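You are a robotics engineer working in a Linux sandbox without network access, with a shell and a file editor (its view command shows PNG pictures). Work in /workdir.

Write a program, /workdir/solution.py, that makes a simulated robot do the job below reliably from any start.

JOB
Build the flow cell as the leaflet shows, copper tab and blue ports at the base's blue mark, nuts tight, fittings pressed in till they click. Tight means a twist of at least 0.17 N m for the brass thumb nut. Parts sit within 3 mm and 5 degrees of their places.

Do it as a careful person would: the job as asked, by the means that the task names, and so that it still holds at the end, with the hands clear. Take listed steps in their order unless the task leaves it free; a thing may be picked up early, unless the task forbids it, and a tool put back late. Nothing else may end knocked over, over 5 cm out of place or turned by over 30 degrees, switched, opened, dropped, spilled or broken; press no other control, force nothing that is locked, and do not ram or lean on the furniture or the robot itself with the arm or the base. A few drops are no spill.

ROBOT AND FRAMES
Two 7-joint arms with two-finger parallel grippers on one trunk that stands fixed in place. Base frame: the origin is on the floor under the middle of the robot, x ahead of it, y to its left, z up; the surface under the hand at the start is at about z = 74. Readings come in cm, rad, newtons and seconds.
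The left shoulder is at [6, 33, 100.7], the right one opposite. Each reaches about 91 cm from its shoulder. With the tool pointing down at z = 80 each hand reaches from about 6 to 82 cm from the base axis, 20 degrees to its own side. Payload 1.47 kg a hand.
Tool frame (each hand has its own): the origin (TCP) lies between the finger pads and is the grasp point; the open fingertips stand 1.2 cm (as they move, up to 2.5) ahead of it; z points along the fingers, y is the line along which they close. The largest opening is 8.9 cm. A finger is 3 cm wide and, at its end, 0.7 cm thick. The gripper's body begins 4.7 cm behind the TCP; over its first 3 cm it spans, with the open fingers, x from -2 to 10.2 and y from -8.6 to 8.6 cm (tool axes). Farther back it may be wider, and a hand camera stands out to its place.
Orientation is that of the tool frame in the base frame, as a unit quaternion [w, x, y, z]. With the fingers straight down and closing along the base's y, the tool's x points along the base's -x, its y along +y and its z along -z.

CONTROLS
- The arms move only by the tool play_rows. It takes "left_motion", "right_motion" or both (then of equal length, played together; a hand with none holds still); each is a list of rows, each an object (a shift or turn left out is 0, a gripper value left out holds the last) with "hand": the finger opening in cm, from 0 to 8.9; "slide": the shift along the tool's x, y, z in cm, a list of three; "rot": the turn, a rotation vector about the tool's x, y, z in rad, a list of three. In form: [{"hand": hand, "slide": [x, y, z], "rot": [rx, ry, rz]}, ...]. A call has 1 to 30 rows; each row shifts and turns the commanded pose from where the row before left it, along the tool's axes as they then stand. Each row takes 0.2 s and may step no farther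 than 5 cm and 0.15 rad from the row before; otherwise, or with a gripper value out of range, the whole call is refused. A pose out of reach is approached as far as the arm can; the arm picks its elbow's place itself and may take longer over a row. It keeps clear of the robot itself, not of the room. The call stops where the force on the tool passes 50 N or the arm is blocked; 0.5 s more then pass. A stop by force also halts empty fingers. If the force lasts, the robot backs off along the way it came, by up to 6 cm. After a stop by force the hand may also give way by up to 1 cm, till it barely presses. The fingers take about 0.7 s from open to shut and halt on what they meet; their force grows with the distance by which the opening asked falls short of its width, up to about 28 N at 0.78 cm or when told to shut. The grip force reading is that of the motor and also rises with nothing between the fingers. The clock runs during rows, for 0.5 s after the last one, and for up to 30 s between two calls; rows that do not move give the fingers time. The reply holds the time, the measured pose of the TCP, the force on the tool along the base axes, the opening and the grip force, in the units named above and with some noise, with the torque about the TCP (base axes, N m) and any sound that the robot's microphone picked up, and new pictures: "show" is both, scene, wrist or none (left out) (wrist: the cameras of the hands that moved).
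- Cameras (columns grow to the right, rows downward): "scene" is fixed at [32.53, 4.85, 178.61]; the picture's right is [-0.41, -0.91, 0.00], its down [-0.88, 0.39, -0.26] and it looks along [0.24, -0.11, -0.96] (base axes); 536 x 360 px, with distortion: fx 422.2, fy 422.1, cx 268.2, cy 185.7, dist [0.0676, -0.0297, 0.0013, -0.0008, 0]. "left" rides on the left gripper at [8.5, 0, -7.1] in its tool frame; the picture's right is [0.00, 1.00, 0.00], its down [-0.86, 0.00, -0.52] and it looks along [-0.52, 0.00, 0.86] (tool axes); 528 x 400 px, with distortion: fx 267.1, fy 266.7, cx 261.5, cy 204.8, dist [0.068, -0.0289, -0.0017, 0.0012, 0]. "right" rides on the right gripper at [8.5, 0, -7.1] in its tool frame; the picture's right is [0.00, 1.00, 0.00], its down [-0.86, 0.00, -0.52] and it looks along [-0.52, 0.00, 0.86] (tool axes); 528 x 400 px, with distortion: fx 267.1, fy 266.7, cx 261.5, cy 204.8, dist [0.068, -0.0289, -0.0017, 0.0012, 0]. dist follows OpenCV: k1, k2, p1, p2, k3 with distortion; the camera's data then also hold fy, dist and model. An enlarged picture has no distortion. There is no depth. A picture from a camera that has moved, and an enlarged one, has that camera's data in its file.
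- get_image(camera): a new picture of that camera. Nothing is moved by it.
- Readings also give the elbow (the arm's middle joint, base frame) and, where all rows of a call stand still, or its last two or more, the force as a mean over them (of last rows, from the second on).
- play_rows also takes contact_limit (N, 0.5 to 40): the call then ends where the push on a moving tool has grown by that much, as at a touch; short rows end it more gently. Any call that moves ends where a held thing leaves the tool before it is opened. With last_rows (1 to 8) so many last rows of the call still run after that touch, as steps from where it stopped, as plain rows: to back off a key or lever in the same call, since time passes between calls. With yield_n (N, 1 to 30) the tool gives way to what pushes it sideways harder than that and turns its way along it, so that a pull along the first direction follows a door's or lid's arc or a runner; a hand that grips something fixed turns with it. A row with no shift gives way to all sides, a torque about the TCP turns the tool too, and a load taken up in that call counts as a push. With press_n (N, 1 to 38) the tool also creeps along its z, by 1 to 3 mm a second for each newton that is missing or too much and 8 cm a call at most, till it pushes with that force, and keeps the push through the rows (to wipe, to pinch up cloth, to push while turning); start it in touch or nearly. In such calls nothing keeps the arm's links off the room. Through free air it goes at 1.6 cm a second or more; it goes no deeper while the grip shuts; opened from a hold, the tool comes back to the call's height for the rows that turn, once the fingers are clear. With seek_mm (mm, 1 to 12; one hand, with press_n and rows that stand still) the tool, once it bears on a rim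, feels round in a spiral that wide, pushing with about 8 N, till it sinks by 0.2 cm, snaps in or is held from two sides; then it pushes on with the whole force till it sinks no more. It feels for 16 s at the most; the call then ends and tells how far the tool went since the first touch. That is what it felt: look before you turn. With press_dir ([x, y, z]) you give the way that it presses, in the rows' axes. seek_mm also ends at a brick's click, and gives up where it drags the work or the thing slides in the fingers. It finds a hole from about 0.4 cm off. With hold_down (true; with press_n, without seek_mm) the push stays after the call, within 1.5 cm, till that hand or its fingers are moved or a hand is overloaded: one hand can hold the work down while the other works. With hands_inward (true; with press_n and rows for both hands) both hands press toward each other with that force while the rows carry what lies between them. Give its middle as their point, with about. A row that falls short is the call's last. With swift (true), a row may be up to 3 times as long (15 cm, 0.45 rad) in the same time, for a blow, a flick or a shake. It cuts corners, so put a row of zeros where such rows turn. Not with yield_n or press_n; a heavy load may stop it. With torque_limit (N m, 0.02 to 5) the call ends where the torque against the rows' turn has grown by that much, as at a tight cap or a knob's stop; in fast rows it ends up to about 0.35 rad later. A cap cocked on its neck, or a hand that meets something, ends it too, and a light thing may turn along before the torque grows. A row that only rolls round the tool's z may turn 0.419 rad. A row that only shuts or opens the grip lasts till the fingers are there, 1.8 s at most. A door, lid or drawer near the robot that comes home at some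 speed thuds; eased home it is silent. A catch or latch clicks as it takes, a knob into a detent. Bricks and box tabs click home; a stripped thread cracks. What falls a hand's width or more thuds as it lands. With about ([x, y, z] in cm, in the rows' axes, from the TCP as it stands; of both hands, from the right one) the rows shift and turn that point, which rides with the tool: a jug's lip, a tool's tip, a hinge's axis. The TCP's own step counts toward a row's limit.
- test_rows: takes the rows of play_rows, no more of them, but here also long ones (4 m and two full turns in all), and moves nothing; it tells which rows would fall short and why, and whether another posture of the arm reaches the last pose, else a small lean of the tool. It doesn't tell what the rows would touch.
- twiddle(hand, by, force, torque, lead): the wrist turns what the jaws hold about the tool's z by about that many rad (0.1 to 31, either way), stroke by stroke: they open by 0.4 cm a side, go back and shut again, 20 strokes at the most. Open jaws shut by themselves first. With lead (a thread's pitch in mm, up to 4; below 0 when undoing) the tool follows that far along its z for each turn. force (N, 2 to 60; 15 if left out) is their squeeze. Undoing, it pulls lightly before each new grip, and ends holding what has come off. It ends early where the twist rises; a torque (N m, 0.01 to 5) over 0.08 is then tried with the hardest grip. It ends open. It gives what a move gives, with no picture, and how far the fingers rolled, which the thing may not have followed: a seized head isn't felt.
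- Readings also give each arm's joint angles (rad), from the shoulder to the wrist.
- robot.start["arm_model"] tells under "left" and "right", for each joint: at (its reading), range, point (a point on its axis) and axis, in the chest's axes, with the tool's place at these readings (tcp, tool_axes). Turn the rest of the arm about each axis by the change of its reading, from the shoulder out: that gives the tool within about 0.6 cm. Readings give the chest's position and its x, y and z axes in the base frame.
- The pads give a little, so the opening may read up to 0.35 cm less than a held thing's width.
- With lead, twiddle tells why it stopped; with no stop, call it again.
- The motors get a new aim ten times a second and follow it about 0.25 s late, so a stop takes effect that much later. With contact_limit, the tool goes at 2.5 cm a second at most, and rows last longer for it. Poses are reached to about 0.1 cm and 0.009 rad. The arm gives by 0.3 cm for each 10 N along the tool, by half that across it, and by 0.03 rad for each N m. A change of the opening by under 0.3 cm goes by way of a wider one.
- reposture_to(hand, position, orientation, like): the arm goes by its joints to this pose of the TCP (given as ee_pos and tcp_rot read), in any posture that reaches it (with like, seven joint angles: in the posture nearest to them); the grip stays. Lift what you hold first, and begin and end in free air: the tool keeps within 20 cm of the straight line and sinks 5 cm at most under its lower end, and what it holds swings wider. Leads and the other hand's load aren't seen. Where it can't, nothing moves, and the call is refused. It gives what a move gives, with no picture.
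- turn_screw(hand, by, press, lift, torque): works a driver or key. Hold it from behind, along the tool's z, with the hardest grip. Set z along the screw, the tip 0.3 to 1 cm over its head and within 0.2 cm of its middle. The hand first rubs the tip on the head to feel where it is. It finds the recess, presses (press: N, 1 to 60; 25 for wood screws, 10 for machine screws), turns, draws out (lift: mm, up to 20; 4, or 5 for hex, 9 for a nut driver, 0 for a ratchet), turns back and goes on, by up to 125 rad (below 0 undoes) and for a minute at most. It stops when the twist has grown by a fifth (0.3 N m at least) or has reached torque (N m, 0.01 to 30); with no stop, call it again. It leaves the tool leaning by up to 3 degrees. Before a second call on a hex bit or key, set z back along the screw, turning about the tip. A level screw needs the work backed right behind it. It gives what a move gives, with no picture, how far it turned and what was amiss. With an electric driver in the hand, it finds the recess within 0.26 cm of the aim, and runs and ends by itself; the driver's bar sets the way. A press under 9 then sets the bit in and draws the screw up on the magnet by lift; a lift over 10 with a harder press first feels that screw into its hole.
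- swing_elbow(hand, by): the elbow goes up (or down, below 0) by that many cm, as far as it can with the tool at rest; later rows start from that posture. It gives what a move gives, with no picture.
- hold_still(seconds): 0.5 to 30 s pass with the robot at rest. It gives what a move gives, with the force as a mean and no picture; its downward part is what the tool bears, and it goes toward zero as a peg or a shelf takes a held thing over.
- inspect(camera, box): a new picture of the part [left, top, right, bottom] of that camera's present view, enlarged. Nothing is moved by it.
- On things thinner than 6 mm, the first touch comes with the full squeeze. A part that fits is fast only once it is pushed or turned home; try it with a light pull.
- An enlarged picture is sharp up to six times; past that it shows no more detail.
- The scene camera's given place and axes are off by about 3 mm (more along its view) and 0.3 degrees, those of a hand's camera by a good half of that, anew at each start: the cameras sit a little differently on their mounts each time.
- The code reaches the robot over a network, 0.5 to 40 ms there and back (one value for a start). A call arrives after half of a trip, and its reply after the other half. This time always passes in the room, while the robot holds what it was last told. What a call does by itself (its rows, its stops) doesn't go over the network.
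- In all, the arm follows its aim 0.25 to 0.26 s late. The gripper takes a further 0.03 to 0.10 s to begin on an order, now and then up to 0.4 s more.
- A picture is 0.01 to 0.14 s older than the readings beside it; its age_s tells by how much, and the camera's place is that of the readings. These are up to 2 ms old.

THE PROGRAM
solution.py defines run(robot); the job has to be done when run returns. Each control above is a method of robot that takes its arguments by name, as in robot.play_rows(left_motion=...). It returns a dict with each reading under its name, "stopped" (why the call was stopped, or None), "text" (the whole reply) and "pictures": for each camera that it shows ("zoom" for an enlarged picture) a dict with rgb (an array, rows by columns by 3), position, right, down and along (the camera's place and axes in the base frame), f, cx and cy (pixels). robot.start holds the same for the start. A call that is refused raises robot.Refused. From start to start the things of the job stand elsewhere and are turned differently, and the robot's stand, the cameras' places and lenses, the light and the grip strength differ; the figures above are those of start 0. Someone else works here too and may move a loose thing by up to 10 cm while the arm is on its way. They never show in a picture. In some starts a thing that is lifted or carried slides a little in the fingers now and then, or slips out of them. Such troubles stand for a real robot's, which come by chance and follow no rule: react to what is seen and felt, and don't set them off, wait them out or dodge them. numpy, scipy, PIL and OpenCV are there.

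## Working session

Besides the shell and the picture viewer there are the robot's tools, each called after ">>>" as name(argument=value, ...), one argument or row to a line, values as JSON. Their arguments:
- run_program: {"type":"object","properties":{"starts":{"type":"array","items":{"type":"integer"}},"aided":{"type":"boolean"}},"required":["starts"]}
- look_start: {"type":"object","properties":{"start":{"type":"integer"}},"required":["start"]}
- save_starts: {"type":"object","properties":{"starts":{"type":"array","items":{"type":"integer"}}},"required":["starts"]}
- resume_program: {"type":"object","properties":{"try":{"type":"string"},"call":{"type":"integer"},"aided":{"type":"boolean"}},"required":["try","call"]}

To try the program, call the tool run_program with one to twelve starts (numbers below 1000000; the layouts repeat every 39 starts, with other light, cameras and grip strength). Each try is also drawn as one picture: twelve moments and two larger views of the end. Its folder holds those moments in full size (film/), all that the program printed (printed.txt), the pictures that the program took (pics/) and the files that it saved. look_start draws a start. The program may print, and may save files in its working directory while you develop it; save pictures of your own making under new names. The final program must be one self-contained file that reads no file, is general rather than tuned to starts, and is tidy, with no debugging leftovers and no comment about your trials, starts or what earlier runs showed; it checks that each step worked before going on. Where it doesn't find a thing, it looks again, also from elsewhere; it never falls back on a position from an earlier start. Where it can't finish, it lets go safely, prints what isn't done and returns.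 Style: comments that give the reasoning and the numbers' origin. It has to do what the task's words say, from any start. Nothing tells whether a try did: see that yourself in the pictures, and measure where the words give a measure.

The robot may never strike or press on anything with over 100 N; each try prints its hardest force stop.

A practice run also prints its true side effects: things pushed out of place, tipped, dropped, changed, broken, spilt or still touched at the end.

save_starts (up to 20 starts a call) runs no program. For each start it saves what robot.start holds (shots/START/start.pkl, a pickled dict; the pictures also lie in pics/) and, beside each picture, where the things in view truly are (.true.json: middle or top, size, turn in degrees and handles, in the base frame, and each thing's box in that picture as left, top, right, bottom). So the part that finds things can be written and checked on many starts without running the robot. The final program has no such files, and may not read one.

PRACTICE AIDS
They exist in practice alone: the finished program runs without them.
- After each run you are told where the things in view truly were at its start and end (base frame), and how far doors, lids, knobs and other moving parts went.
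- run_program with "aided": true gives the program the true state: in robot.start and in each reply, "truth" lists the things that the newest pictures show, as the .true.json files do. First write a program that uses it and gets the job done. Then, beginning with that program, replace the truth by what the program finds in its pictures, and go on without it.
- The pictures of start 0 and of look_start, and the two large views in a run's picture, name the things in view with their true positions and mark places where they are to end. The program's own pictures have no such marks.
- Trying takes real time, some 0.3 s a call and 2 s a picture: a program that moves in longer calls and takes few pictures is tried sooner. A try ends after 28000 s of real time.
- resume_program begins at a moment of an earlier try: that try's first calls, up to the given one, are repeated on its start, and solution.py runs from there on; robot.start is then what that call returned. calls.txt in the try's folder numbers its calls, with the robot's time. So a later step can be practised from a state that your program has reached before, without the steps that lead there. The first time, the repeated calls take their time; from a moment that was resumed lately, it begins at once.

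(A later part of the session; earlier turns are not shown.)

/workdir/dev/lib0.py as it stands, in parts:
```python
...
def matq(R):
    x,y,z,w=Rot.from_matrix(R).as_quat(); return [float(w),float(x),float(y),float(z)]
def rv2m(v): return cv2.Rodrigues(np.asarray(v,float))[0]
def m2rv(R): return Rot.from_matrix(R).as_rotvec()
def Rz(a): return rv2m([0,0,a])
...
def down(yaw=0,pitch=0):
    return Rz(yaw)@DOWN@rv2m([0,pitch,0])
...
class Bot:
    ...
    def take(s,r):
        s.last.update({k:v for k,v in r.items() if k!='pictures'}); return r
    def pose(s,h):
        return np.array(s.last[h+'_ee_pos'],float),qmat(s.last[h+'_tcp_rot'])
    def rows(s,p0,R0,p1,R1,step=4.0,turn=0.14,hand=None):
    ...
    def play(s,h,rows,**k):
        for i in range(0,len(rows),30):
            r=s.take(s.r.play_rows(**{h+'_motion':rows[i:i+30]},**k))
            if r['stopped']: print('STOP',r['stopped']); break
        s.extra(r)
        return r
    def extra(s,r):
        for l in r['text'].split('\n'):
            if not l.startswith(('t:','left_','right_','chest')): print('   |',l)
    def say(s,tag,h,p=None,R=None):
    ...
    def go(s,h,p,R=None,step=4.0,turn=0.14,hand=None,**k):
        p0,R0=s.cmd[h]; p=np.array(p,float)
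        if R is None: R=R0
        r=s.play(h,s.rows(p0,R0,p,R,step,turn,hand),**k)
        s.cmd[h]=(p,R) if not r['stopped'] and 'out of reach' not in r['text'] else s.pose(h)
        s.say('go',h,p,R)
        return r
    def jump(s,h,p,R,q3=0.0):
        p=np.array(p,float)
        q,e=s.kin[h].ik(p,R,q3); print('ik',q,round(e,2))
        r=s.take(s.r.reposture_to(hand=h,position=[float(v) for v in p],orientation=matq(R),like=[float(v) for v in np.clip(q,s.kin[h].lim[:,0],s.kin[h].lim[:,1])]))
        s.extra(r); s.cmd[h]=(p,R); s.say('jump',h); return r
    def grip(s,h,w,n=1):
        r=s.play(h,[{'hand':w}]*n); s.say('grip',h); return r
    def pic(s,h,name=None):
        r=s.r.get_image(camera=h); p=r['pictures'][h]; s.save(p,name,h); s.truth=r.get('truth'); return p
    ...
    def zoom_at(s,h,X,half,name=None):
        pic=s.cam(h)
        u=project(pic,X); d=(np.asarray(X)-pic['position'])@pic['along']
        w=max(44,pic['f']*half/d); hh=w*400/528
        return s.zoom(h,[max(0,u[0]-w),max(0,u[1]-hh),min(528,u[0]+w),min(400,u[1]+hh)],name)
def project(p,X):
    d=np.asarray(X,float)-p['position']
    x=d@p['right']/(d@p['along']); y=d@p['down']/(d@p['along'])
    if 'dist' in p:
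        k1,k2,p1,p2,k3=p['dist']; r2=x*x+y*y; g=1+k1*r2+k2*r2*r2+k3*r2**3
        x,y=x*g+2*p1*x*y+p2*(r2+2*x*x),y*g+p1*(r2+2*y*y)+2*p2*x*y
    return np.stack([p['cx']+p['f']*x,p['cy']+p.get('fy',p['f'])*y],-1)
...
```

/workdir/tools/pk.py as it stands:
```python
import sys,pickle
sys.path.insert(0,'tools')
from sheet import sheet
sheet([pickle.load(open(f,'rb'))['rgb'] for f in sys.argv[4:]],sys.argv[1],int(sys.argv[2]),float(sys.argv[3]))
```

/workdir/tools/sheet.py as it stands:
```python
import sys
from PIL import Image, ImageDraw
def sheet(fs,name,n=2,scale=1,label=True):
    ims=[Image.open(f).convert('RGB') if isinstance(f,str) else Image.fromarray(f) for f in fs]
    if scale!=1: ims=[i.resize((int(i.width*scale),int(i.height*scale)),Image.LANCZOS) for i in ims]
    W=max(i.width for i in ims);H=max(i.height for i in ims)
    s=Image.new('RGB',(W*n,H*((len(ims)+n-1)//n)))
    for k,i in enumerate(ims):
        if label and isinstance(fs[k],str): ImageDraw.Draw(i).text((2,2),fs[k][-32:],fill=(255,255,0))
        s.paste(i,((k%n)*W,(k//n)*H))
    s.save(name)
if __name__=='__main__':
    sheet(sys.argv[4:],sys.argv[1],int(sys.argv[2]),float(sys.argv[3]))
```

View /workdir/pics/a.png

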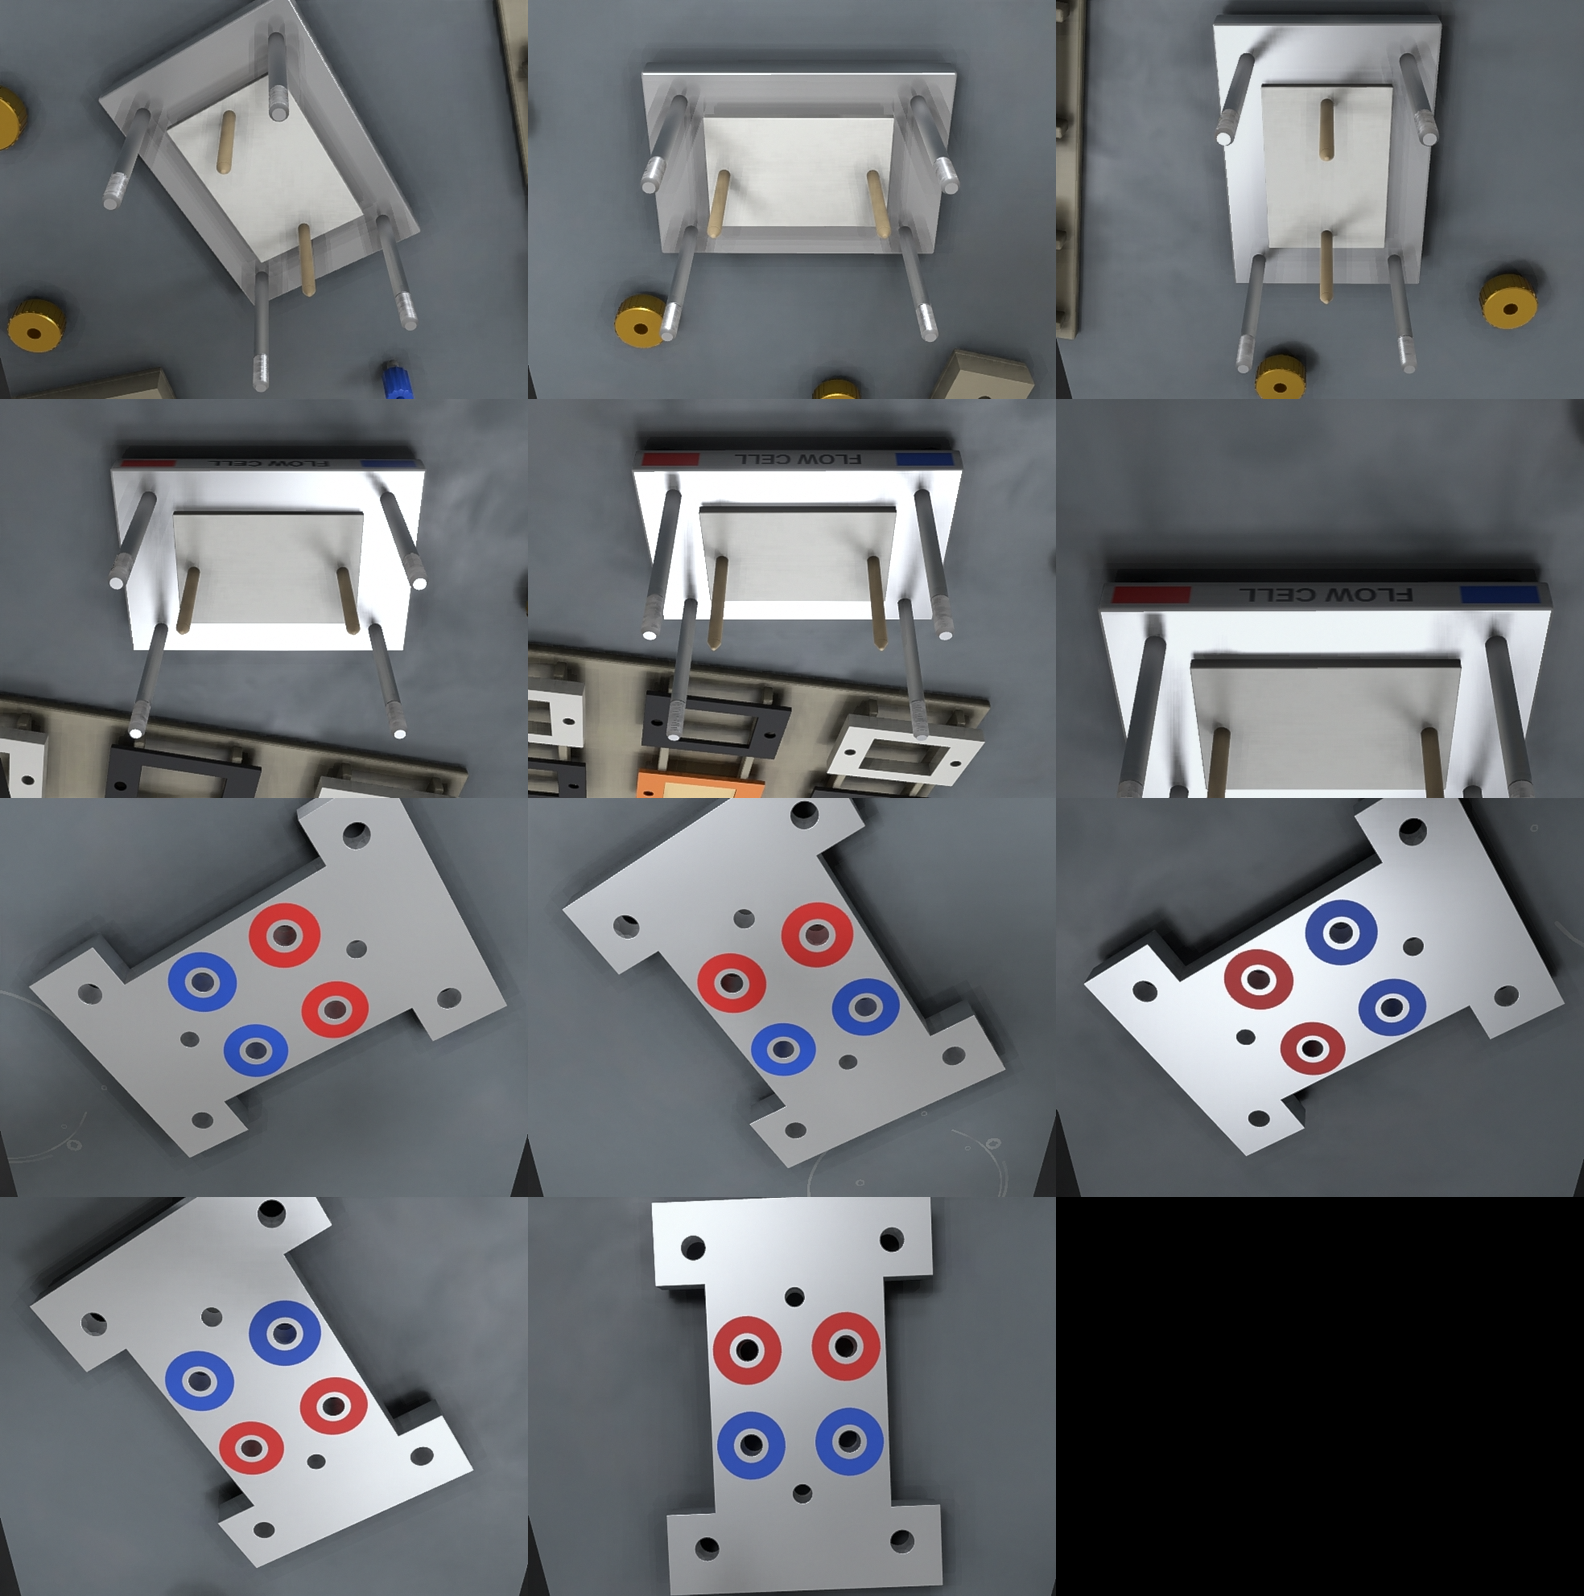

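View /workdir/pics/b.png

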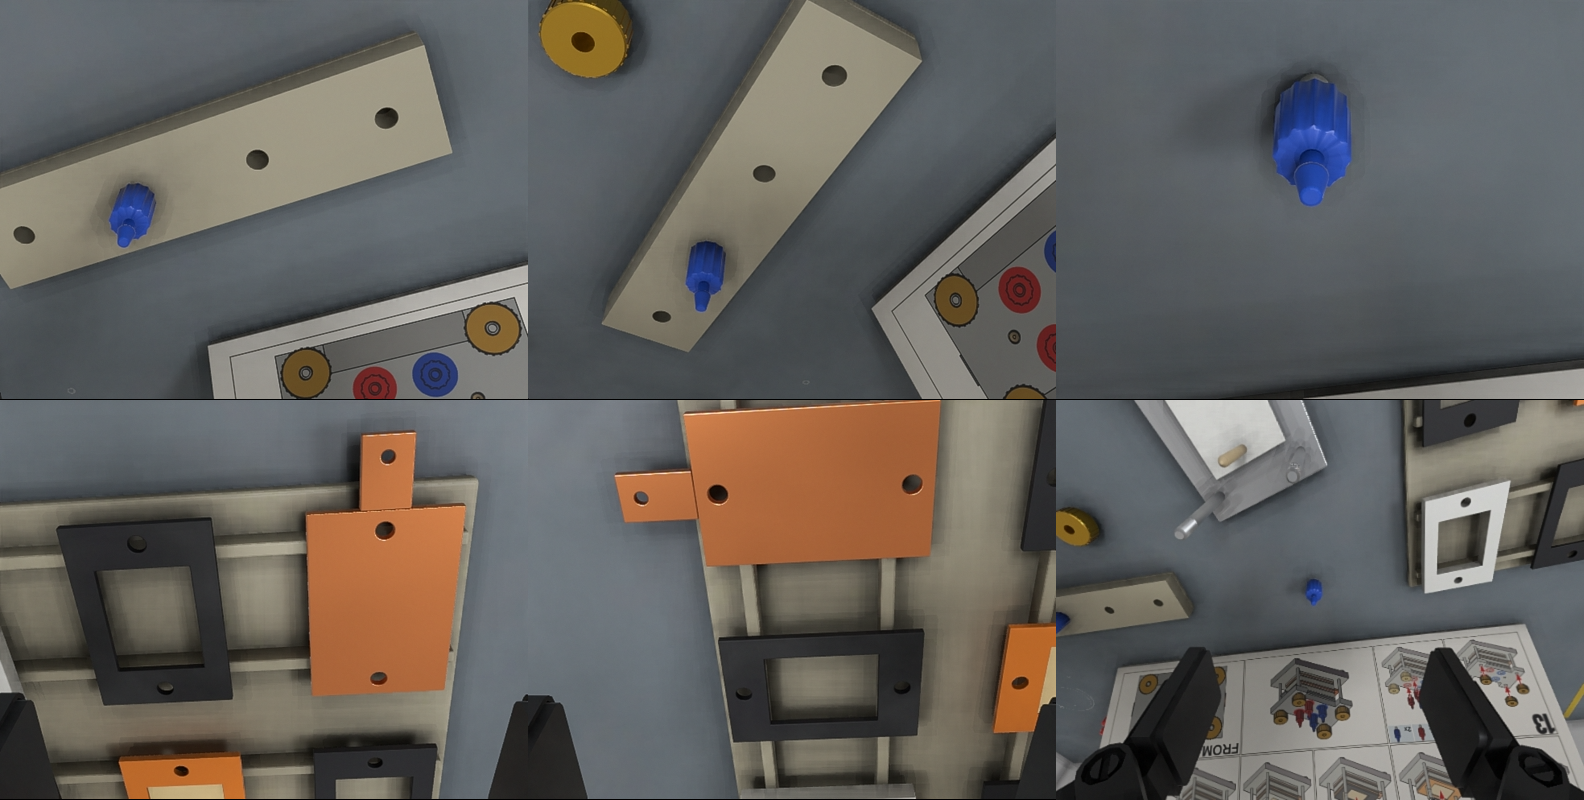

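```bash
cd /workdir; cat > /tmp/ba.py <<'E'
exec(open('dev/lib0.py').read())
from scipy.optimize import least_squares
def ray(p,u):
    d=p['along']+p['right']*(u[0]-p['cx'])/p['f']+p['down']*(u[1]-p['cy'])/p['f']; return d
def rect(p,z,c,half,res):
    n=int(2*half/res); g=(np.arange(n)-(n-1)/2)*res
    X,Y=np.meshgrid(c[0]+g,c[1]+g); P=np.stack([X,Y,np.full_like(X,z)],-1)
    u=project(p,P).astype(np.float32)
    return cv2.remap(p['rgb'],u[...,0],u[...,1],cv2.INTER_LINEAR),P
pics=[pickle.load(open(f'runs/005_start0/end{k}.pkl','rb')) for k in range(5)]
obs=[]
for p in pics:
    im,P=rect(p,75.4,[37.9,-22.1],7,0.015); im=im.astype(float)
    red=im[...,0]-np.maximum(im[...,1],im[...,2]); blue=im[...,2]-np.maximum(im[...,0],im[...,1])
    pts=[]
    for m in (red>45,blue>40):
        cs,_=cv2.findContours(m.astype(np.uint8),cv2.RETR_EXTERNAL,cv2.CHAIN_APPROX_NONE)
        e=[cv2.fitEllipse(c) for c in cs if len(c)>200]
        q=[(P[0,0,0]+x[0][0]*0.015,P[0,0,1]+x[0][1]*0.015,75.4) for x in e]; q.sort(); pts+=q
        dia=np.mean([x[1] for x in e])*0.015
    pts=np.array(pts); print(pts[:,:2].mean(0),dia,np.linalg.norm(pts[0]-pts[1]),np.linalg.norm(pts[0]-pts[2]))
    obs.append(project(p,pts))
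    A=np.stack([p['right'],p['down'],p['along']],1); print('   cam in tool',p['tcp'][1].T@(p['position']-p['tcp'][0]),p['f'],p['cx'],p['cy'])
def fix(p,x):
    A=np.stack([p['right'],p['down'],p['along']],1); A2=A@rv2m(x[3:6])
    return dict(p,position=p['position']+A@x[:3],right=A2[:,0],down=A2[:,1],along=A2[:,2])
def res(x,prior=True):
    r=[]
    for p,o in zip(pics,obs):
        r.append((project(fix(p,x),x[6:].reshape(-1,3))-o).ravel()*20/p['f'])
    return np.concatenate(r+[x[:3]/0.17*0.01,x[3:6]/0.003*0.01])
s=least_squares(res,np.r_[np.zeros(6),pts.ravel()]); print(s.x[:3],s.x[3:6]*1000); print(s.x[6:].reshape(-1,3)); print(s.fun[:40].reshape(5,8))
E
python /tmp/ba.py
```

```text
[ 37.874 -22.046] 2.0738515663146972 2.982373094948963 2.881178393705659
   cam in tool [ 8.535 -0.104 -7.173] 661.1 258.2 198.8
[ 38.008 -22.183] 2.0724750709533692 2.986898997969065 2.8872880919781885
   cam in tool [ 8.466 -0.041 -7.156] 657.2 254.6 200.0
[ 37.854 -22.321] 2.0479981613159177 2.9847889108503867 2.881386579583609
   cam in tool [ 8.466  0.084 -7.135] 660.8 265.4 198.7
[ 37.734 -22.151] 2.065587387084961 2.9786361314535004 2.881197403616466
   cam in tool [ 8.542  0.044 -7.123] 665.2 264.2 202.4
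[ 37.987 -22.088] 2.07133638381958 2.988977529303358 2.885144941498651
   cam in tool [ 8.51  -0.039 -7.141] 669.2 266.6 201.2
[-0.107  0.084 -0.099] [-0.375 -0.923  0.353]
[[ 36.312 -20.794  75.483]
 [ 39.302 -20.67   75.477]
 [ 36.431 -23.681  75.487]
 [ 39.42  -23.559  75.482]]
[[ 0.009 -0.001  0.007 -0.002  0.009  0.002  0.005  0.003]
 [ 0.001  0.008 -0.002  0.008 -0.004  0.007 -0.006  0.004]
 [-0.007  0.005 -0.006  0.002 -0.008  0.005 -0.007  0.004]
 [-0.001 -0.012 -0.003 -0.01  -0.001 -0.013 -0.003 -0.011]
 [ 0.003 -0.     0.004 -0.001  0.005  0.002  0.005  0.   ]]
```

```bash
cd /workdir; sed -i "s/if not l.startswith(('t:','left_','right_','chest'))/if not l.startswith(('t:','left_','right_','chest')) and 'allow a turn' not in l/" dev/lib0.py
cat > dev/e3.py <<'E'
def run(robot):
    b=Bot(robot); t0=time.time()
    h='right'; D=np.radians
    b.go('left',[35,35,105])
    P=np.array([58,-12,92.]); R=down(D(-60))
    b.jump(h,P,R)
    def st(tag):
        p,R1=b.pose(h); print(tag,p-P,m2rv(R.T@R1)*1000,np.round(np.degrees(b.last[h+'_joint angles']),1),b.last['t'])
    for i in range(6):
        b.play(h,[{}]); st('zero')
    for i in range(3):
        b.take(robot.hold_still(seconds=1)); st('hold')
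    def rel(d):
        b.play(h,[{'slide':[float(v) for v in R.T@np.array(d)]}])
    for i in range(4):
        rel([0,0,3]); st('up'); rel([0,0,-3]); st('dn')
    for i in range(12):
        rel([0.03,0,0]); st('+x')
    for i in range(8):
        rel([0,0.03,0]); st('+y')
    for k in range(3):
        P=P+[1.3,2.1,-1]
        for i in range(6):
            p0,R0=b.pose(h); b.play(h,b.rows(p0,R0,P,R)); st('loop')
    for k in range(3):
        P=P+[-1.3,-2.1,1]
        for i in range(4):
            b.take(robot.reposture_to(hand=h,position=list(map(float,P)),orientation=matq(R),like=b.last[h+'_joint angles'])); st('repo')
    # the fingers seen by the other hand
    b.jump(h,[45,-8,100],down(D(-90)))
    Rl=rv2m([D(-59),0,0])@down(D(-90))
    cam=np.array([45,14,100.]); b.jump('left',cam-Rl@np.array([8.5,0,-7.1]),Rl)
    for w in (8.9,7,5,2.5,1.2,0):
        b.grip(h,w,3); b.zoom_at('left',b.pose(h)[0]+[0,0,2],9,f'fing{w}'); b.pic(h,f'own{w}')
    b.pic('left','side')
    b.jump(h,[45,-8,100],down(D(0))); b.grip(h,5,3); b.pic('left','side2')
    print('real',time.time()-t0)
E
cat dev/lib0.py dev/e3.py > solution.py
```

```text
(no output)
```

>>> run_program(
  starts=[0],
  aided=true,
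)

```text
start 0: the program ran to its end; ended at 74 s after 93 calls; force stops 0; side effects: none; picture: runs/006_start0/film.png
truly, at the start (base frame, cm): cell base middle [58.4, -12.0, 78.2], turned 15.0 degrees; copper cathode middle [46.8, 16.8, 75.6], turned -177.0 degrees; black gasket middle [48.5, 8.9, 75.6], turned -177.0 degrees; white flow frame middle [69.7, 2.1, 75.9], turned 3.0 degrees; black gasket middle [59.4, 1.5, 75.6], turned 3.0 degrees; orange membrane middle [58.9, 9.5, 75.6], turned 3.0 degrees; black gasket middle [69.3, 10.1, 75.6], turned 3.0 degrees; white flow frame middle [49.0, 0.9, 75.9], turned -177.0 degrees; black gasket middle [58.4, 17.5, 75.6], turned 3.0 degrees; titanium anode middle [70.0, 18.2, 75.6], turned 3.0 degrees; carbon felt pad middle [49.4, -41.2, 74.5], turned -83.0 degrees; cell end plate middle [37.9, -22.1, 74.7], turned 92.0 degrees; brass thumb nut middle [45.7, -13.1, 74.8], turned 9.0 degrees; brass thumb nut middle [53.5, -22.2, 74.8], turned 69.0 degrees; brass thumb nut middle [64.1, -25.1, 74.8], turned 36.0 degrees; brass thumb nut middle [55.8, -39.1, 74.8], turned 66.0 degrees
truly, at the end (base frame, cm): cell base middle [58.4, -12.0, 78.2], turned 15.0 degrees; copper cathode middle [46.8, 16.8, 75.6], turned -177.0 degrees; black gasket middle [48.5, 8.9, 75.6], turned -177.0 degrees; white flow frame middle [69.7, 2.1, 75.9], turned 3.0 degrees; black gasket middle [59.4, 1.5, 75.6], turned 3.0 degrees; orange membrane middle [58.9, 9.5, 75.6], turned 3.0 degrees; black gasket middle [69.3, 10.1, 75.6], turned 3.0 degrees; white flow frame middle [49.0, 0.9, 75.9], turned -177.0 degrees; black gasket middle [58.4, 17.5, 75.6], turned 3.0 degrees; titanium anode middle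 [70.0, 18.2, 75.6], turned 3.0 degrees; carbon felt pad middle [49.4, -41.2, 74.5], turned -83.0 degrees; cell end plate middle [37.9, -22.1, 74.7], turned 92.0 degrees; brass thumb nut middle [45.7, -13.1, 74.8], turned 9.0 degrees; brass thumb nut middle [53.5, -22.2, 74.8], turned 69.0 degrees; brass thumb nut middle [64.1, -25.1, 74.8], turned 36.0 degrees; brass thumb nut middle [55.8, -39.1, 74.8], turned 66.0 degrees
489] [ 20.9  24.    3.   94.7  -1.4  61.3 -95.4] 52.0
repo [-0.01 -0.04 -0.03] [-1.732  1.     4.489] [ 19.5  19.6   2.8  99.6  -1.   60.8 -97.1] 52.8
repo [ 0.01 -0.03 -0.01] [0.    0.    2.759] [ 19.6  19.7   2.8  99.4  -1.   60.9 -97.1] 53.5
repo [ 0.01 -0.03 -0.02] [0.    0.    2.759] [ 19.6  19.7   2.8  99.4  -1.   60.9 -97.1] 54.2
repo [ 0.01 -0.03 -0.02] [0.    0.    2.759] [ 19.6  19.7   2.8  99.4  -1.   60.9 -97.1] 55.0
ik [ 0.57  -0.041  0.     1.992  0.     1.191 -1.   ] 0.0
jump right [ 45.  -8. 100.] err [-0.05 -0.01  0.02] [-0.004 -0.001  0.003] q [0.471, -0.044, 0.098, 1.995, 0.002, 1.189, -0.998] F [0.5, -0.5, 0.4] T [-0.03, 0.0, -0.01] w 8.91 0.0 t 56.4
ik [ 0.297 -0.167  0.     2.299  1.217  1.063  1.186] 0.0
jump left [ 45.     3.54 103.63] err [0.04  0.004 0.001] [ 0.003  0.001 -0.   ] q [0.323, -0.164, -0.026, 2.295, 1.21, 1.065, 1.189] F [-0.2, 0.7, 0.8] T [-0.01, 0.0, -0.06] w 8.86 0.1 t 61.7
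grip right [ 45.  -8. 100.] err [-0.01  0.01 -0.01] [ 0.    -0.003  0.001] q [0.471, -0.04, 0.098, 1.991, 0.003, 1.19, -1.002] F [-1.2, 0.0, 0.7] T [0.02, -0.04, -0.06] w 8.91 0.0 t 62.9
grip right [ 45.  -8. 100.] err [-0.01  0.01 -0.01] [ 0.    -0.003  0.001] q [0.471, -0.04, 0.098, 1.991, 0.003, 1.19, -1.002] F [0.4, -0.4, 0.1] T [0.02, 0.02, 0.04] w 6.99 0.0 t 64.2
grip right [ 45.  -8. 100.] err [-0.01  0.01 -0.01] [ 0.    -0.003  0.   ] q [0.471, -0.04, 0.098, 1.991, 0.003, 1.19, -1.002] F [-0.2, 0.1, -0.5] T [-0.01, -0.01, -0.01] w 4.99 0.0 t 65.6
grip right [ 45.  -8. 100.] err [-0.01  0.01 -0.01] [ 0.    -0.003  0.001] q [0.471, -0.04, 0.098, 1.991, 0.003, 1.19, -1.002] F [-0.3, 0.4, -0.2] T [0.0, 0.01, -0.01] w 2.5 0.2 t 67.1
grip right [ 45.  -8. 100.] err [-0.01  0.01 -0.01] [ 0.    -0.003  0.001] q [0.471, -0.04, 0.098, 1.991, 0.003, 1.19, -1.002] F [-0.1, 0.8, -0.3] T [-0.03, 0.01, 0.01] w 1.21 0.2 t 68.5
grip right [ 45.  -8. 100.] err [-0.01  0.01 -0.01] [ 0.    -0.003  0.001] q [0.471, -0.04, 0.098, 1.991, 0.003, 1.19, -1.002] F [-0.9, 0.5, 0.1] T [0.0, 0.0, -0.03] w 0.0 22.5 t 69.8
ik [ 0.57  -0.041  0.     1.992  0.     1.191 -2.571] 0.0
jump right [ 45.  -8. 100.] err [-0.01  0.   -0.01] [-0.002 -0.002 -0.004] q [0.487, -0.044, 0.08, 1.995, 0.005, 1.187, -2.58] F [0.1, 0.1, 0.2] T [-0.03, 0.0, 0.05] w 0.0 22.2 t 72.4
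grip right [ 45.  -8. 100.] err [-0.01  0.   -0.01] [-0.004 -0.002 -0.002] q [0.487, -0.044, 0.08, 1.995, 0.005, 1.187, -2.578] F [-0.4, 0.6, -0.4] T [-0.02, 0.01, 0.02] w 5.01 0.0 t 73.9
real 53.253819942474365
```

```bash
cd /workdir; R=$(ls -d runs/*|tail -1); cat $R/printed.txt | cut -c1-170; python tools/pk.py pics/a.png 3 1 $R/fing8.9.pkl $R/fing5.pkl $R/fing1.2.pkl $R/own5.pkl $R/own2.5.pkl $R/own1.2.pkl $R/side*.pkl
```

```text
go left [ 35.  35. 105.] err [ 0.08  0.05 -0.11] [0.004 0.    0.   ] q [0.51, -0.724, -0.41, 2.365, -0.267, 1.463, -2.918] F [-0.8, -1.5, 0.8] T [-0.02, 0.0, -0.02] w 8.8
ik [ 0.384  0.342  0.     1.736  0.     1.063 -1.71 ] 0.01
jump right [ 58. -12.  92.] err [0.03 0.02 0.05] [0. 0. 0.] q [0.38, 0.344, 0.003, 1.733, -0.002, 1.066, -1.71] F [-0.4, -0.4, -0.3] T [0.01, 0.0, 0.0] w 8.91 0.0 t 3.4
zero [0.02 0.01 0.03] [-1.733  1.001 -1.708] [ 21.8  19.6   0.1  99.4   0.   60.9 -98.1] 4.1
zero [0.02 0.01 0.03] [-1.733  1.001 -1.708] [ 21.9  19.6   0.1  99.5   0.   60.9 -98.1] 4.8
zero [0.02 0.01 0.03] [-1.733  1.001 -1.708] [ 21.9  19.6   0.1  99.5   0.   60.9 -98.1] 5.5
zero [0.02 0.01 0.03] [-1.733  1.001 -1.708] [ 21.9  19.6   0.1  99.5   0.   60.9 -98.1] 6.2
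zero [0.02 0.01 0.03] [-1.733  1.001 -1.708] [ 21.9  19.6   0.1  99.5   0.   60.9 -98.1] 7.0
zero [0.02 0.01 0.03] [-1.733  1.001 -1.708] [ 21.9  19.6   0.1  99.5   0.   60.9 -98.1] 7.7
hold [0.02 0.01 0.03] [-1.733  1.001 -1.708] [ 21.9  19.6   0.1  99.5   0.   60.9 -98.1] 9.2
hold [0.02 0.01 0.03] [-1.733  1.001 -1.708] [ 21.9  19.6   0.1  99.5   0.   60.9 -98.1] 10.7
hold [0.02 0.01 0.03] [-1.733  1.001 -1.708] [ 21.9  19.6   0.1  99.5   0.   60.9 -98.1] 12.2
up [-0.13 -0.18  2.78] [ 0.     0.    -1.708] [ 21.6  17.8   0.3  97.3  -0.1  64.9 -98.2] 12.9
dn [ 0.07 -0.04 -0.11] [ 0.     0.    -1.708] [ 21.5  19.8   0.5  99.4  -0.2  60.9 -98. ] 13.8
up [0.06 0.08 2.79] [ 0.     0.    -1.708] [ 21.4  18.4   0.7  96.5  -0.3  65.1 -97.9] 14.5
dn [-0.08  0.23  0.1 ] [ 0.     0.    -1.708] [ 21.4  19.5   1.   99.4  -0.4  61.  -97.6] 15.4
up [-0.15  0.18  3.02] [ 0.     0.    -1.708] [ 21.2  18.    1.2  96.7  -0.4  65.3 -97.6] 16.1
dn [-0.16 -0.17  0.17] [-1.733  1.001 -1.708] [ 20.8  19.    1.2 100.1  -0.4  60.8 -97.9] 16.8
up [-0.12 -0.15  3.13] [-1.733  1.001 -1.708] [ 20.6  17.7   1.4  97.   -0.5  65.2 -97.9] 17.7
dn [-0.06 -0.02  0.01] [ 0.     0.    -1.708] [ 20.6  19.5   1.6  99.6  -0.6  60.9 -97.7] 18.6
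+x [-0.07 -0.02  0.02] [-1.733  1.001 -1.708] [ 20.6  19.4   1.6  99.7  -0.6  60.8 -97.7] 19.3
+x [-0.06 -0.02  0.03] [-1.733  1.001 -1.708] [ 20.6  19.4   1.6  99.7  -0.6  60.8 -97.7] 20.0
+x [ 0.05 -0.04  0.04] [-1.733  1.001 -1.708] [ 20.5  19.6   1.6  99.5  -0.6  60.9 -97.8] 20.7
+x [ 0.05 -0.04  0.04] [-1.733  1.001 -1.708] [ 20.5  19.6   1.6  99.5  -0.6  60.9 -97.8] 21.5
+x [ 0.13 -0.08  0.03] [-1.733  1.001 -1.708] [ 20.5  19.7   1.6  99.3  -0.6  61.  -97.8] 22.2
+x [0.15 0.01 0.01] [-1.733  1.001 -1.708] [ 20.5  19.8   1.6  99.1  -0.6  61.  -97.8] 22.9
+x [ 0.25 -0.03  0.03] [ 0.     0.    -1.708] [ 20.5  20.    1.6  98.9  -0.6  61.1 -97.8] 23.6
+x [ 0.25 -0.02  0.03] [-1.733  1.001 -1.708] [ 20.5  20.    1.6  98.9  -0.6  61.1 -97.8] 24.3
+x [0.38 0.01 0.03] [ 0.     0.    -1.708] [ 20.5  20.3   1.6  98.5  -0.6  61.2 -97.8] 25.1
+x [ 0.33 -0.08 -0.08] [-1.733  1.001 -1.708] [ 20.4  20.2   1.6  98.8  -0.6  61.  -97.9] 25.8
+x [ 0.47 -0.02 -0.09] [-1.733  1.001 -1.708] [ 20.4  20.4   1.6  98.4  -0.6  61.1 -97.9] 26.5
+x [ 0.47 -0.02 -0.09] [-1.733  1.001 -1.708] [ 20.4  20.4   1.6  98.4  -0.6  61.1 -97.9] 27.2
+y [ 0.39  0.03 -0.08] [-1.733  1.001 -1.708] [ 20.4  20.3   1.6  98.6  -0.6  61.  -97.8] 27.9
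+y [ 0.39  0.02 -0.07] [-1.733  1.001 -1.708] [ 20.4  20.3   1.6  98.6  -0.6  61.1 -97.8] 28.7
+y [0.42 0.12 0.03] [-1.733  1.001 -1.708] [ 20.5  20.4   1.7  98.3  -0.7  61.3 -97.7] 29.4
+y [0.53 0.08 0.04] [-1.733  1.001 -1.708] [ 20.4  20.5   1.6  98.1  -0.6  61.3 -97.8] 30.1
+y [0.41 0.13 0.02] [-1.733  1.001 -1.708] [ 20.5  20.4   1.7  98.3  -0.7  61.2 -97.7] 30.8
+y [0.42 0.12 0.03] [-1.733  1.001 -1.708] [ 20.5  20.4   1.7  98.3  -0.7  61.3 -97.7] 31.5
+y [0.46 0.23 0.04] [-1.733  1.001 -1.708] [ 20.5  20.5   1.7  98.1  -0.7  61.3 -97.6] 32.3
+y [0.37 0.25 0.01] [-1.733  1.001 -1.708] [ 20.6  20.4   1.7  98.3  -0.7  61.2 -97.6] 33.0
loop [ 0.11 -0.08  0.2 ] [ 0.     0.    -1.708] [ 21.5  24.1   2.2  94.3  -1.   61.6 -96.1] 33.7
loop [-0.04 -0.02 -0.03] [-1.733  1.001 -1.708] [ 21.6  23.9   2.2  94.9  -1.   61.1 -96. ] 34.4
loop [-0.05  0.   -0.02] [-1.732  1.     7.223] [ 21.6  23.9   2.2  94.9  -1.   61.1 -95.5] 35.1
loop [-0.05  0.01 -0.02] [ 5.931 -5.735 -1.708] [ 21.8  24.2   2.2  94.4  -1.4  61.7 -95.7] 35.9
loop [ 0.09  0.05 -0.04] [-1.733  1.001 -1.708] [ 21.5  24.2   2.3  94.5  -1.   61.3 -96. ] 36.6
loop [-0.1   0.07 -0.06] [-1.733  1.001 -1.708] [ 21.6  23.9   2.3  95.   -1.1  61.1 -95.9] 37.3
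loop [0.13 0.   0.11] [2.732 0.732 4.489] [ 22.6  29.    2.6  88.6  -1.4  62.6 -94.2] 38.0
loop [-0.11  0.03 -0.13] [ 1.733 -1.     2.759] [ 22.7  28.7   2.7  89.5  -1.5  62.  -94.1] 38.7
loop [ 0.02 -0.05  0.01] [ 1.732 -1.    -4.439] [ 22.5  28.8   2.7  89.1  -1.5  62.3 -94.7] 39.5
loop [-0.02  0.06 -0.01] [-5.93   5.734  2.759] [ 22.5  28.5   2.8  89.7  -1.1  61.6 -94.4] 40.2
loop [ 0.1  -0.01 -0.04] [ 1.732 -1.    -4.439] [ 22.5  28.9   2.8  88.9  -1.5  62.3 -94.6] 40.9
loop [-0.05 -0.06 -0.04] [ 1.733 -1.     2.759] [ 22.6  28.6   2.7  89.4  -1.5  62.2 -94.2] 41.6
loop [ 0.14 -0.03  0.08] [ 0.     0.    -2.706] [ 23.7  33.8   3.1  82.9  -1.9  63.4 -93.1] 42.3
loop [0.02 0.04 0.05] [-1.731  1.    -2.706] [ 23.7  33.5   3.1  83.3  -1.9  63.2 -93.1] 43.1
loop [-0.03 -0.09 -0.07] [0.    0.    4.489] [ 23.7  33.4   3.   83.7  -1.9  62.9 -92.6] 43.8
loop [-0.09  0.09 -0.03] [-2.732 -0.732  4.489] [ 23.8  33.4   3.1  83.6  -1.9  63.  -92.5] 44.5
loop [ 0.02 -0.08 -0.05] [-1.732  1.    -4.439] [ 23.6  33.5   3.1  83.5  -1.9  63.  -93.1] 45.2
loop [0.04 0.14 0.  ] [ 5.926 -5.73  -2.706] [ 24.   34.    3.1  82.5  -2.2  63.9 -92.7] 45.9
repo [-0.03  0.03  0.  ] [-1.733  1.     2.759] [ 22.3  28.6   3.1  89.5  -1.7  61.9 -94. ] 46.8
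repo [0.   0.04 0.01] [0.    0.    2.759] [ 22.3  28.7   3.1  89.3  -1.7  62.1 -93.9] 47.5
repo [0.   0.04 0.01] [0.    0.    2.759] [ 22.3  28.7   3.1  89.3  -1.7  62.1 -93.9] 48.2
repo [0.   0.04 0.01] [0.    0.    2.759] [ 22.3  28.7   3.1  89.3  -1.7  62.1 -93.9] 49.0
repo [ 0.02 -0.03 -0.05] [-1.732  1.     4.489] [ 20.9  24.    3.   94.8  -1.3  61.1 -95.5] 49.8
repo [ 0.01 -0.01  0.  ] [0.    0.    4.489] [ 20.9  24.    3.   94.7  -1.4  61.3 -95.5] 50.5
repo [ 0.02 -0.01  0.  ] [0.    0.    4.489] [ 20.9  24.    3.   94.7  -1.4  61.3 -95.4] 51.2
repo [ 0.01 -0.01  0.  ] [0.    0.    4.489] [ 20.9  24.    3.   94.7  -1.4  61.3 -95.4] 52.0
repo [-0.01 -0.04 -0.03] [-1.732  1.     4.489] [ 19.5  19.6   2.8  99.6  -1.   60.8 -97.1] 52.8
repo [ 0.01 -0.03 -0.01] [0.    0.    2.759] [ 19.6  19.7   2.8  99.4  -1.   60.9 -97.1] 53.5
repo [ 0.01 -0.03 -0.02] [0.    0.    2.759] [ 19.6  19.7   2.8  99.4  -1.   60.9 -97.1] 54.2
repo [ 0.01 -0.03 -0.02] [0.    0.    2.759] [ 19.6  19.7   2.8  99.4  -1.   60.9 -97.1] 55.0
ik [ 0.57  -0.041  0.     1.992  0.     1.191 -1.   ] 0.0
jump right [ 45.  -8. 100.] err [-0.05 -0.01  0.02] [-0.004 -0.001  0.003] q [0.471, -0.044, 0.098, 1.995, 0.002, 1.189, -0.998] F [0.5, -0.5, 0.4] T [-0.03, 0.0, -0.01] 
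ik [ 0.297 -0.167  0.     2.299  1.217  1.063  1.186] 0.0
jump left [ 45.     3.54 103.63] err [0.04  0.004 0.001] [ 0.003  0.001 -0.   ] q [0.323, -0.164, -0.026, 2.295, 1.21, 1.065, 1.189] F [-0.2, 0.7, 0.8] T [-0.01, 0.0, -0.
grip right [ 45.  -8. 100.] err [-0.01  0.01 -0.01] [ 0.    -0.003  0.001] q [0.471, -0.04, 0.098, 1.991, 0.003, 1.19, -1.002] F [-1.2, 0.0, 0.7] T [0.02, -0.04, -0.06] w
grip right [ 45.  -8. 100.] err [-0.01  0.01 -0.01] [ 0.    -0.003  0.001] q [0.471, -0.04, 0.098, 1.991, 0.003, 1.19, -1.002] F [0.4, -0.4, 0.1] T [0.02, 0.02, 0.04] w 6
grip right [ 45.  -8. 100.] err [-0.01  0.01 -0.01] [ 0.    -0.003  0.   ] q [0.471, -0.04, 0.098, 1.991, 0.003, 1.19, -1.002] F [-0.2, 0.1, -0.5] T [-0.01, -0.01, -0.01]
grip right [ 45.  -8. 100.] err [-0.01  0.01 -0.01] [ 0.    -0.003  0.001] q [0.471, -0.04, 0.098, 1.991, 0.003, 1.19, -1.002] F [-0.3, 0.4, -0.2] T [0.0, 0.01, -0.01] w 
grip right [ 45.  -8. 100.] err [-0.01  0.01 -0.01] [ 0.    -0.003  0.001] q [0.471, -0.04, 0.098, 1.991, 0.003, 1.19, -1.002] F [-0.1, 0.8, -0.3] T [-0.03, 0.01, 0.01] w
grip right [ 45.  -8. 100.] err [-0.01  0.01 -0.01] [ 0.    -0.003  0.001] q [0.471, -0.04, 0.098, 1.991, 0.003, 1.19, -1.002] F [-0.9, 0.5, 0.1] T [0.0, 0.0, -0.03] w 0.
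ik [ 0.57  -0.041  0.     1.992  0.     1.191 -2.571] 0.0
jump right [ 45.  -8. 100.] err [-0.01  0.   -0.01] [-0.002 -0.002 -0.004] q [0.487, -0.044, 0.08, 1.995, 0.005, 1.187, -2.58] F [0.1, 0.1, 0.2] T [-0.03, 0.0, 0.05] w 0.
grip right [ 45.  -8. 100.] err [-0.01  0.   -0.01] [-0.004 -0.002 -0.002] q [0.487, -0.044, 0.08, 1.995, 0.005, 1.187, -2.578] F [-0.4, 0.6, -0.4] T [-0.02, 0.01, 0.02] 
real 53.253819942474365
```

View /workdir/pics/a.png

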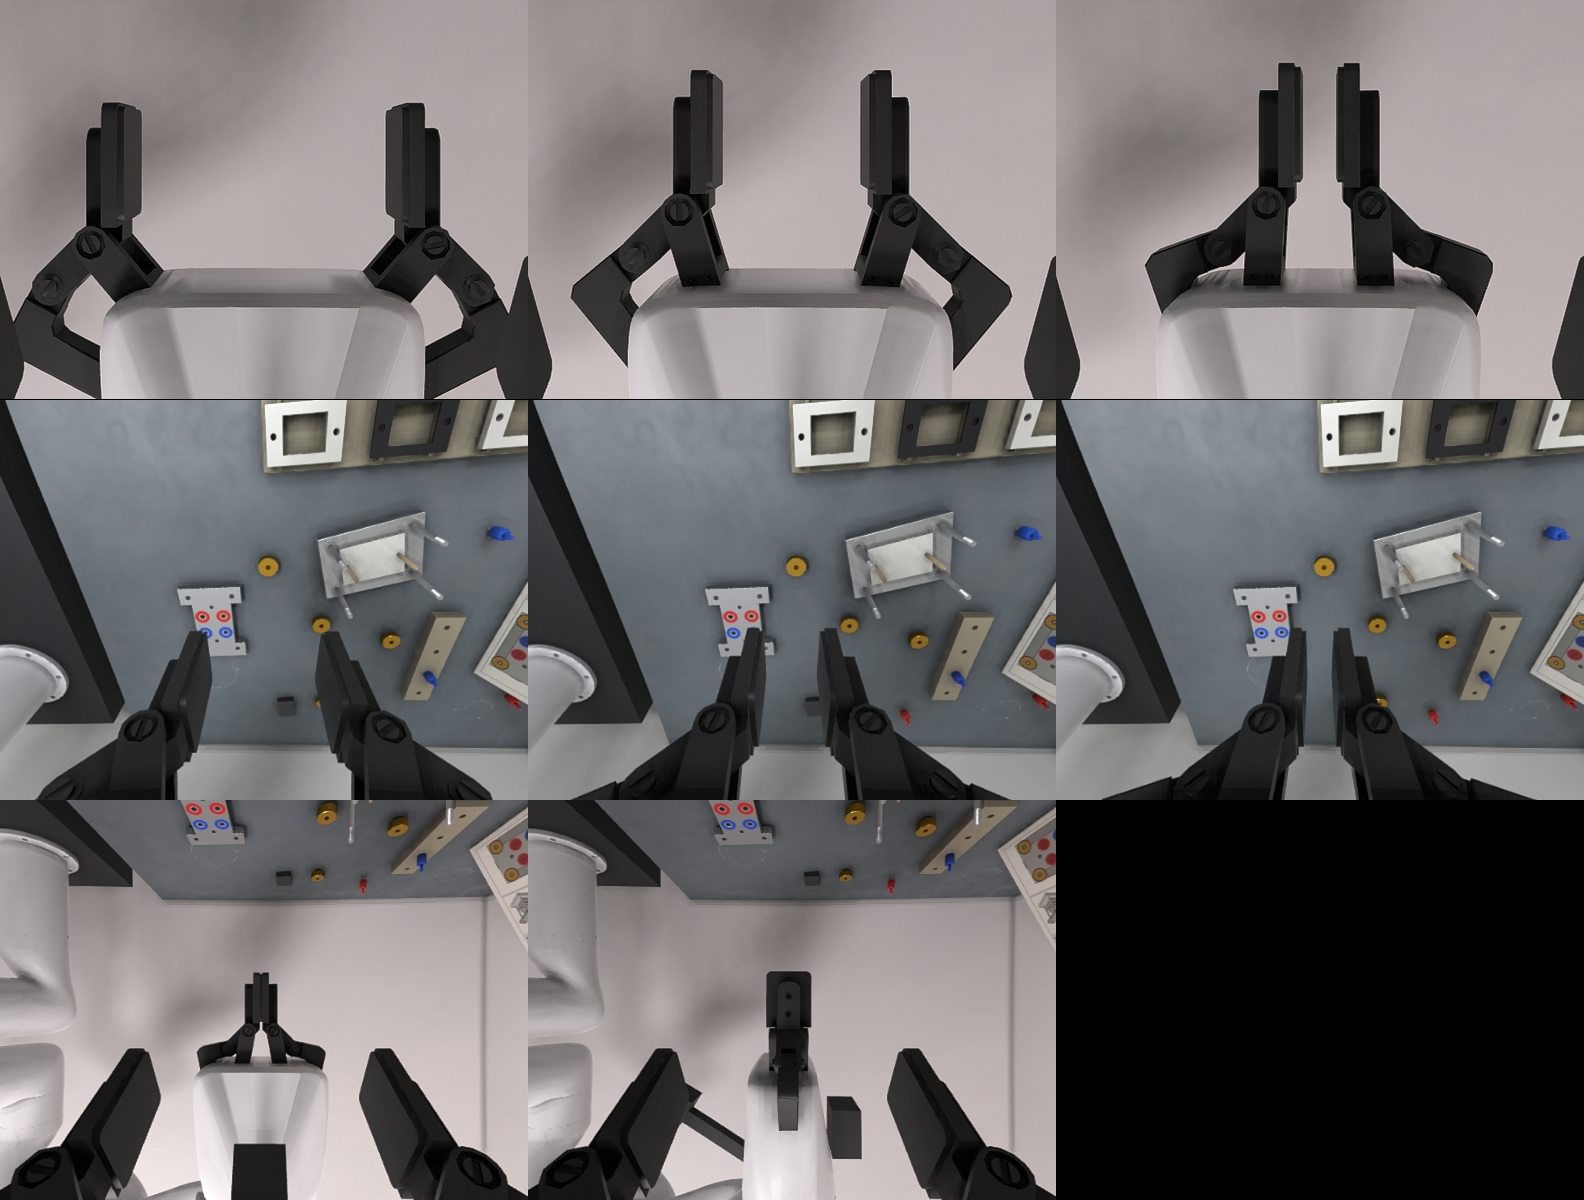

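```bash
cd /workdir; cat > tools/geo.py <<'E'
exec(open('/workdir/dev/lib0.py').read())
import sys; sys.path.insert(0,'/workdir/tools')
from sheet import sheet
from scipy.optimize import least_squares
def fix(p,x):
    A=np.stack([p['right'],p['down'],p['along']],1); A2=A@rv2m(x[3:6])
    return dict(p,position=p['position']+A@x[:3],right=A2[:,0],down=A2[:,1],along=A2[:,2])
CAL0=np.array([-0.107,0.084,-0.099,-0.375e-3,-0.923e-3,0.353e-3])
def load(f,cal=CAL0): return fix(pickle.load(open(f,'rb')),cal)
def ray(p,u):
    d=p['along']+p['right']*(u[0]-p['cx'])/p['f']+p['down']*(u[1]-p['cy'])/p['f']; return d/np.linalg.norm(d)
def onz(p,u,z):
    d=ray(p,u); return p['position']+d*(z-p['position'][2])/d[2]
def tri(obs):
    A=np.zeros((3,3));b=np.zeros(3)
    for p,u in obs:
        d=ray(p,u);M=np.eye(3)-np.outer(d,d);A+=M;b+=M@p['position']
    X=np.linalg.solve(A,b); return X,max(np.linalg.norm(project(p,X)-u) for p,u in obs)
def plane(p,o,ex,ey,w,h,res,grid=True):
    gx=np.arange(-w,w,res);gy=np.arange(h,-h,-res)
    P=np.asarray(o)+gx[None,:,None]*np.asarray(ex)+gy[:,None,None]*np.asarray(ey)
    u=project(p,P).astype(np.float32)
    im=cv2.remap(p['rgb'],u[...,0],u[...,1],cv2.INTER_CUBIC)
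    if grid:
        for x in range(-int(w),int(w)+1):
            for y in range(-int(h),int(h)+1):
                cv2.circle(im,(int(round((x+w)/res)),int(round((h-y)/res))),2 if x==0 or y==0 else 1,(0,255,0),-1)
    return im
E
cat > /tmp/m.py <<'E'
exec(open('tools/geo.py').read())
R='runs/005_start0/'
B=[load(R+f'base{k}.pkl') for k in range(5)]
c=np.array([58.4,-12,0]); M=Rz(np.radians(15))
def show(n,obs):
    X,e=tri([(B[k],np.array(u,float)) for k,u in obs]); print(n,M.T@(X-c),round(e,1))
show('rod --',[(1,(950-528,187)),(2,(1409-1056,369)),(3,(418,583-399))] [:0] or [(0,(279,114)),(1,(950-528,187)),(2,(1245-1056,369))][:0] or [(2,(1409-1056,369)),(3,(418,583-399))])
# rod tops
for a in [[(2,(1224-1056,139)),(1,(650-528,187))],[(2,(1430-1056,139)),(3,(116,583-399)),(4,(649-528,635-399))],[(2,(1243-1056,369)),(3,(399,733-399)),(1,(950-528,187))]]: show('rod',a)
show('pin',[(1,(714-528,237)),(2,(1326-1056,158)),(3,(183,632-399)),(4,(714-528,648-399))])
show('pin',[(1,(885-528,237)),(2,(1326-1056,301)),(3,(354,632-399)),(4,(881-528,648-399))])
show('pad',[(1,(704-528,118)),(2,(1262-1056,86))])
show('pad',[(2,(1392-1056,86)),(3,(173,514-399)),(4,(699-528,512-399))])
show('corner',[(1,(642-528,73)),(2,(1213-1056,24))])
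show('corner',[(2,(1441-1056,24)),(3,(110,468-399)),(4,(632-528,469-399))])
E=load(R+'end4.pkl'); a=np.radians(92); ex=Rz(a)[:,0];ey=Rz(a)[:,1]
ims=[plane(E,[37.87,-22.175,75.48],ex,ey,6.5,4.8,0.017)]
a=np.radians(3); ex=Rz(a)[:,0];ey=Rz(a)[:,1]
K=load(R+'rack0.pkl')
ims.append(plane(K,[48.5,8.9,75.8],ex,ey,6.5,4.8,0.017))
ims.append(plane(K,[48.05,16.9,75.8],ex,ey,6.5,4.8,0.017))
ims.append(plane(B[1],[58.4,-12,76.0],M[:,0],M[:,1],6.5,4.8,0.017))
sheet(ims,'pics/a.png',2)
E
python /tmp/m.py
```

```text
rod -- [-4.596 -3.062 82.406] 1.0
rod [-1.728  2.653 78.239] 113.1
rod [ 4.527 -3.059 82.376] 0.5
rod [-0.495  2.627 85.238] 177.7
pin [ 1.345 -0.052 80.532] 124.6
pin [-1.214 -0.242 81.591] 122.8
pad [-1.596  1.705 70.639] 68.5
pad [ 3.592 -2.515 76.001] 0.8
corner [-0.982  4.137 72.329] 136.7
corner [ 5.867 -4.221 75.636] 0.8
```

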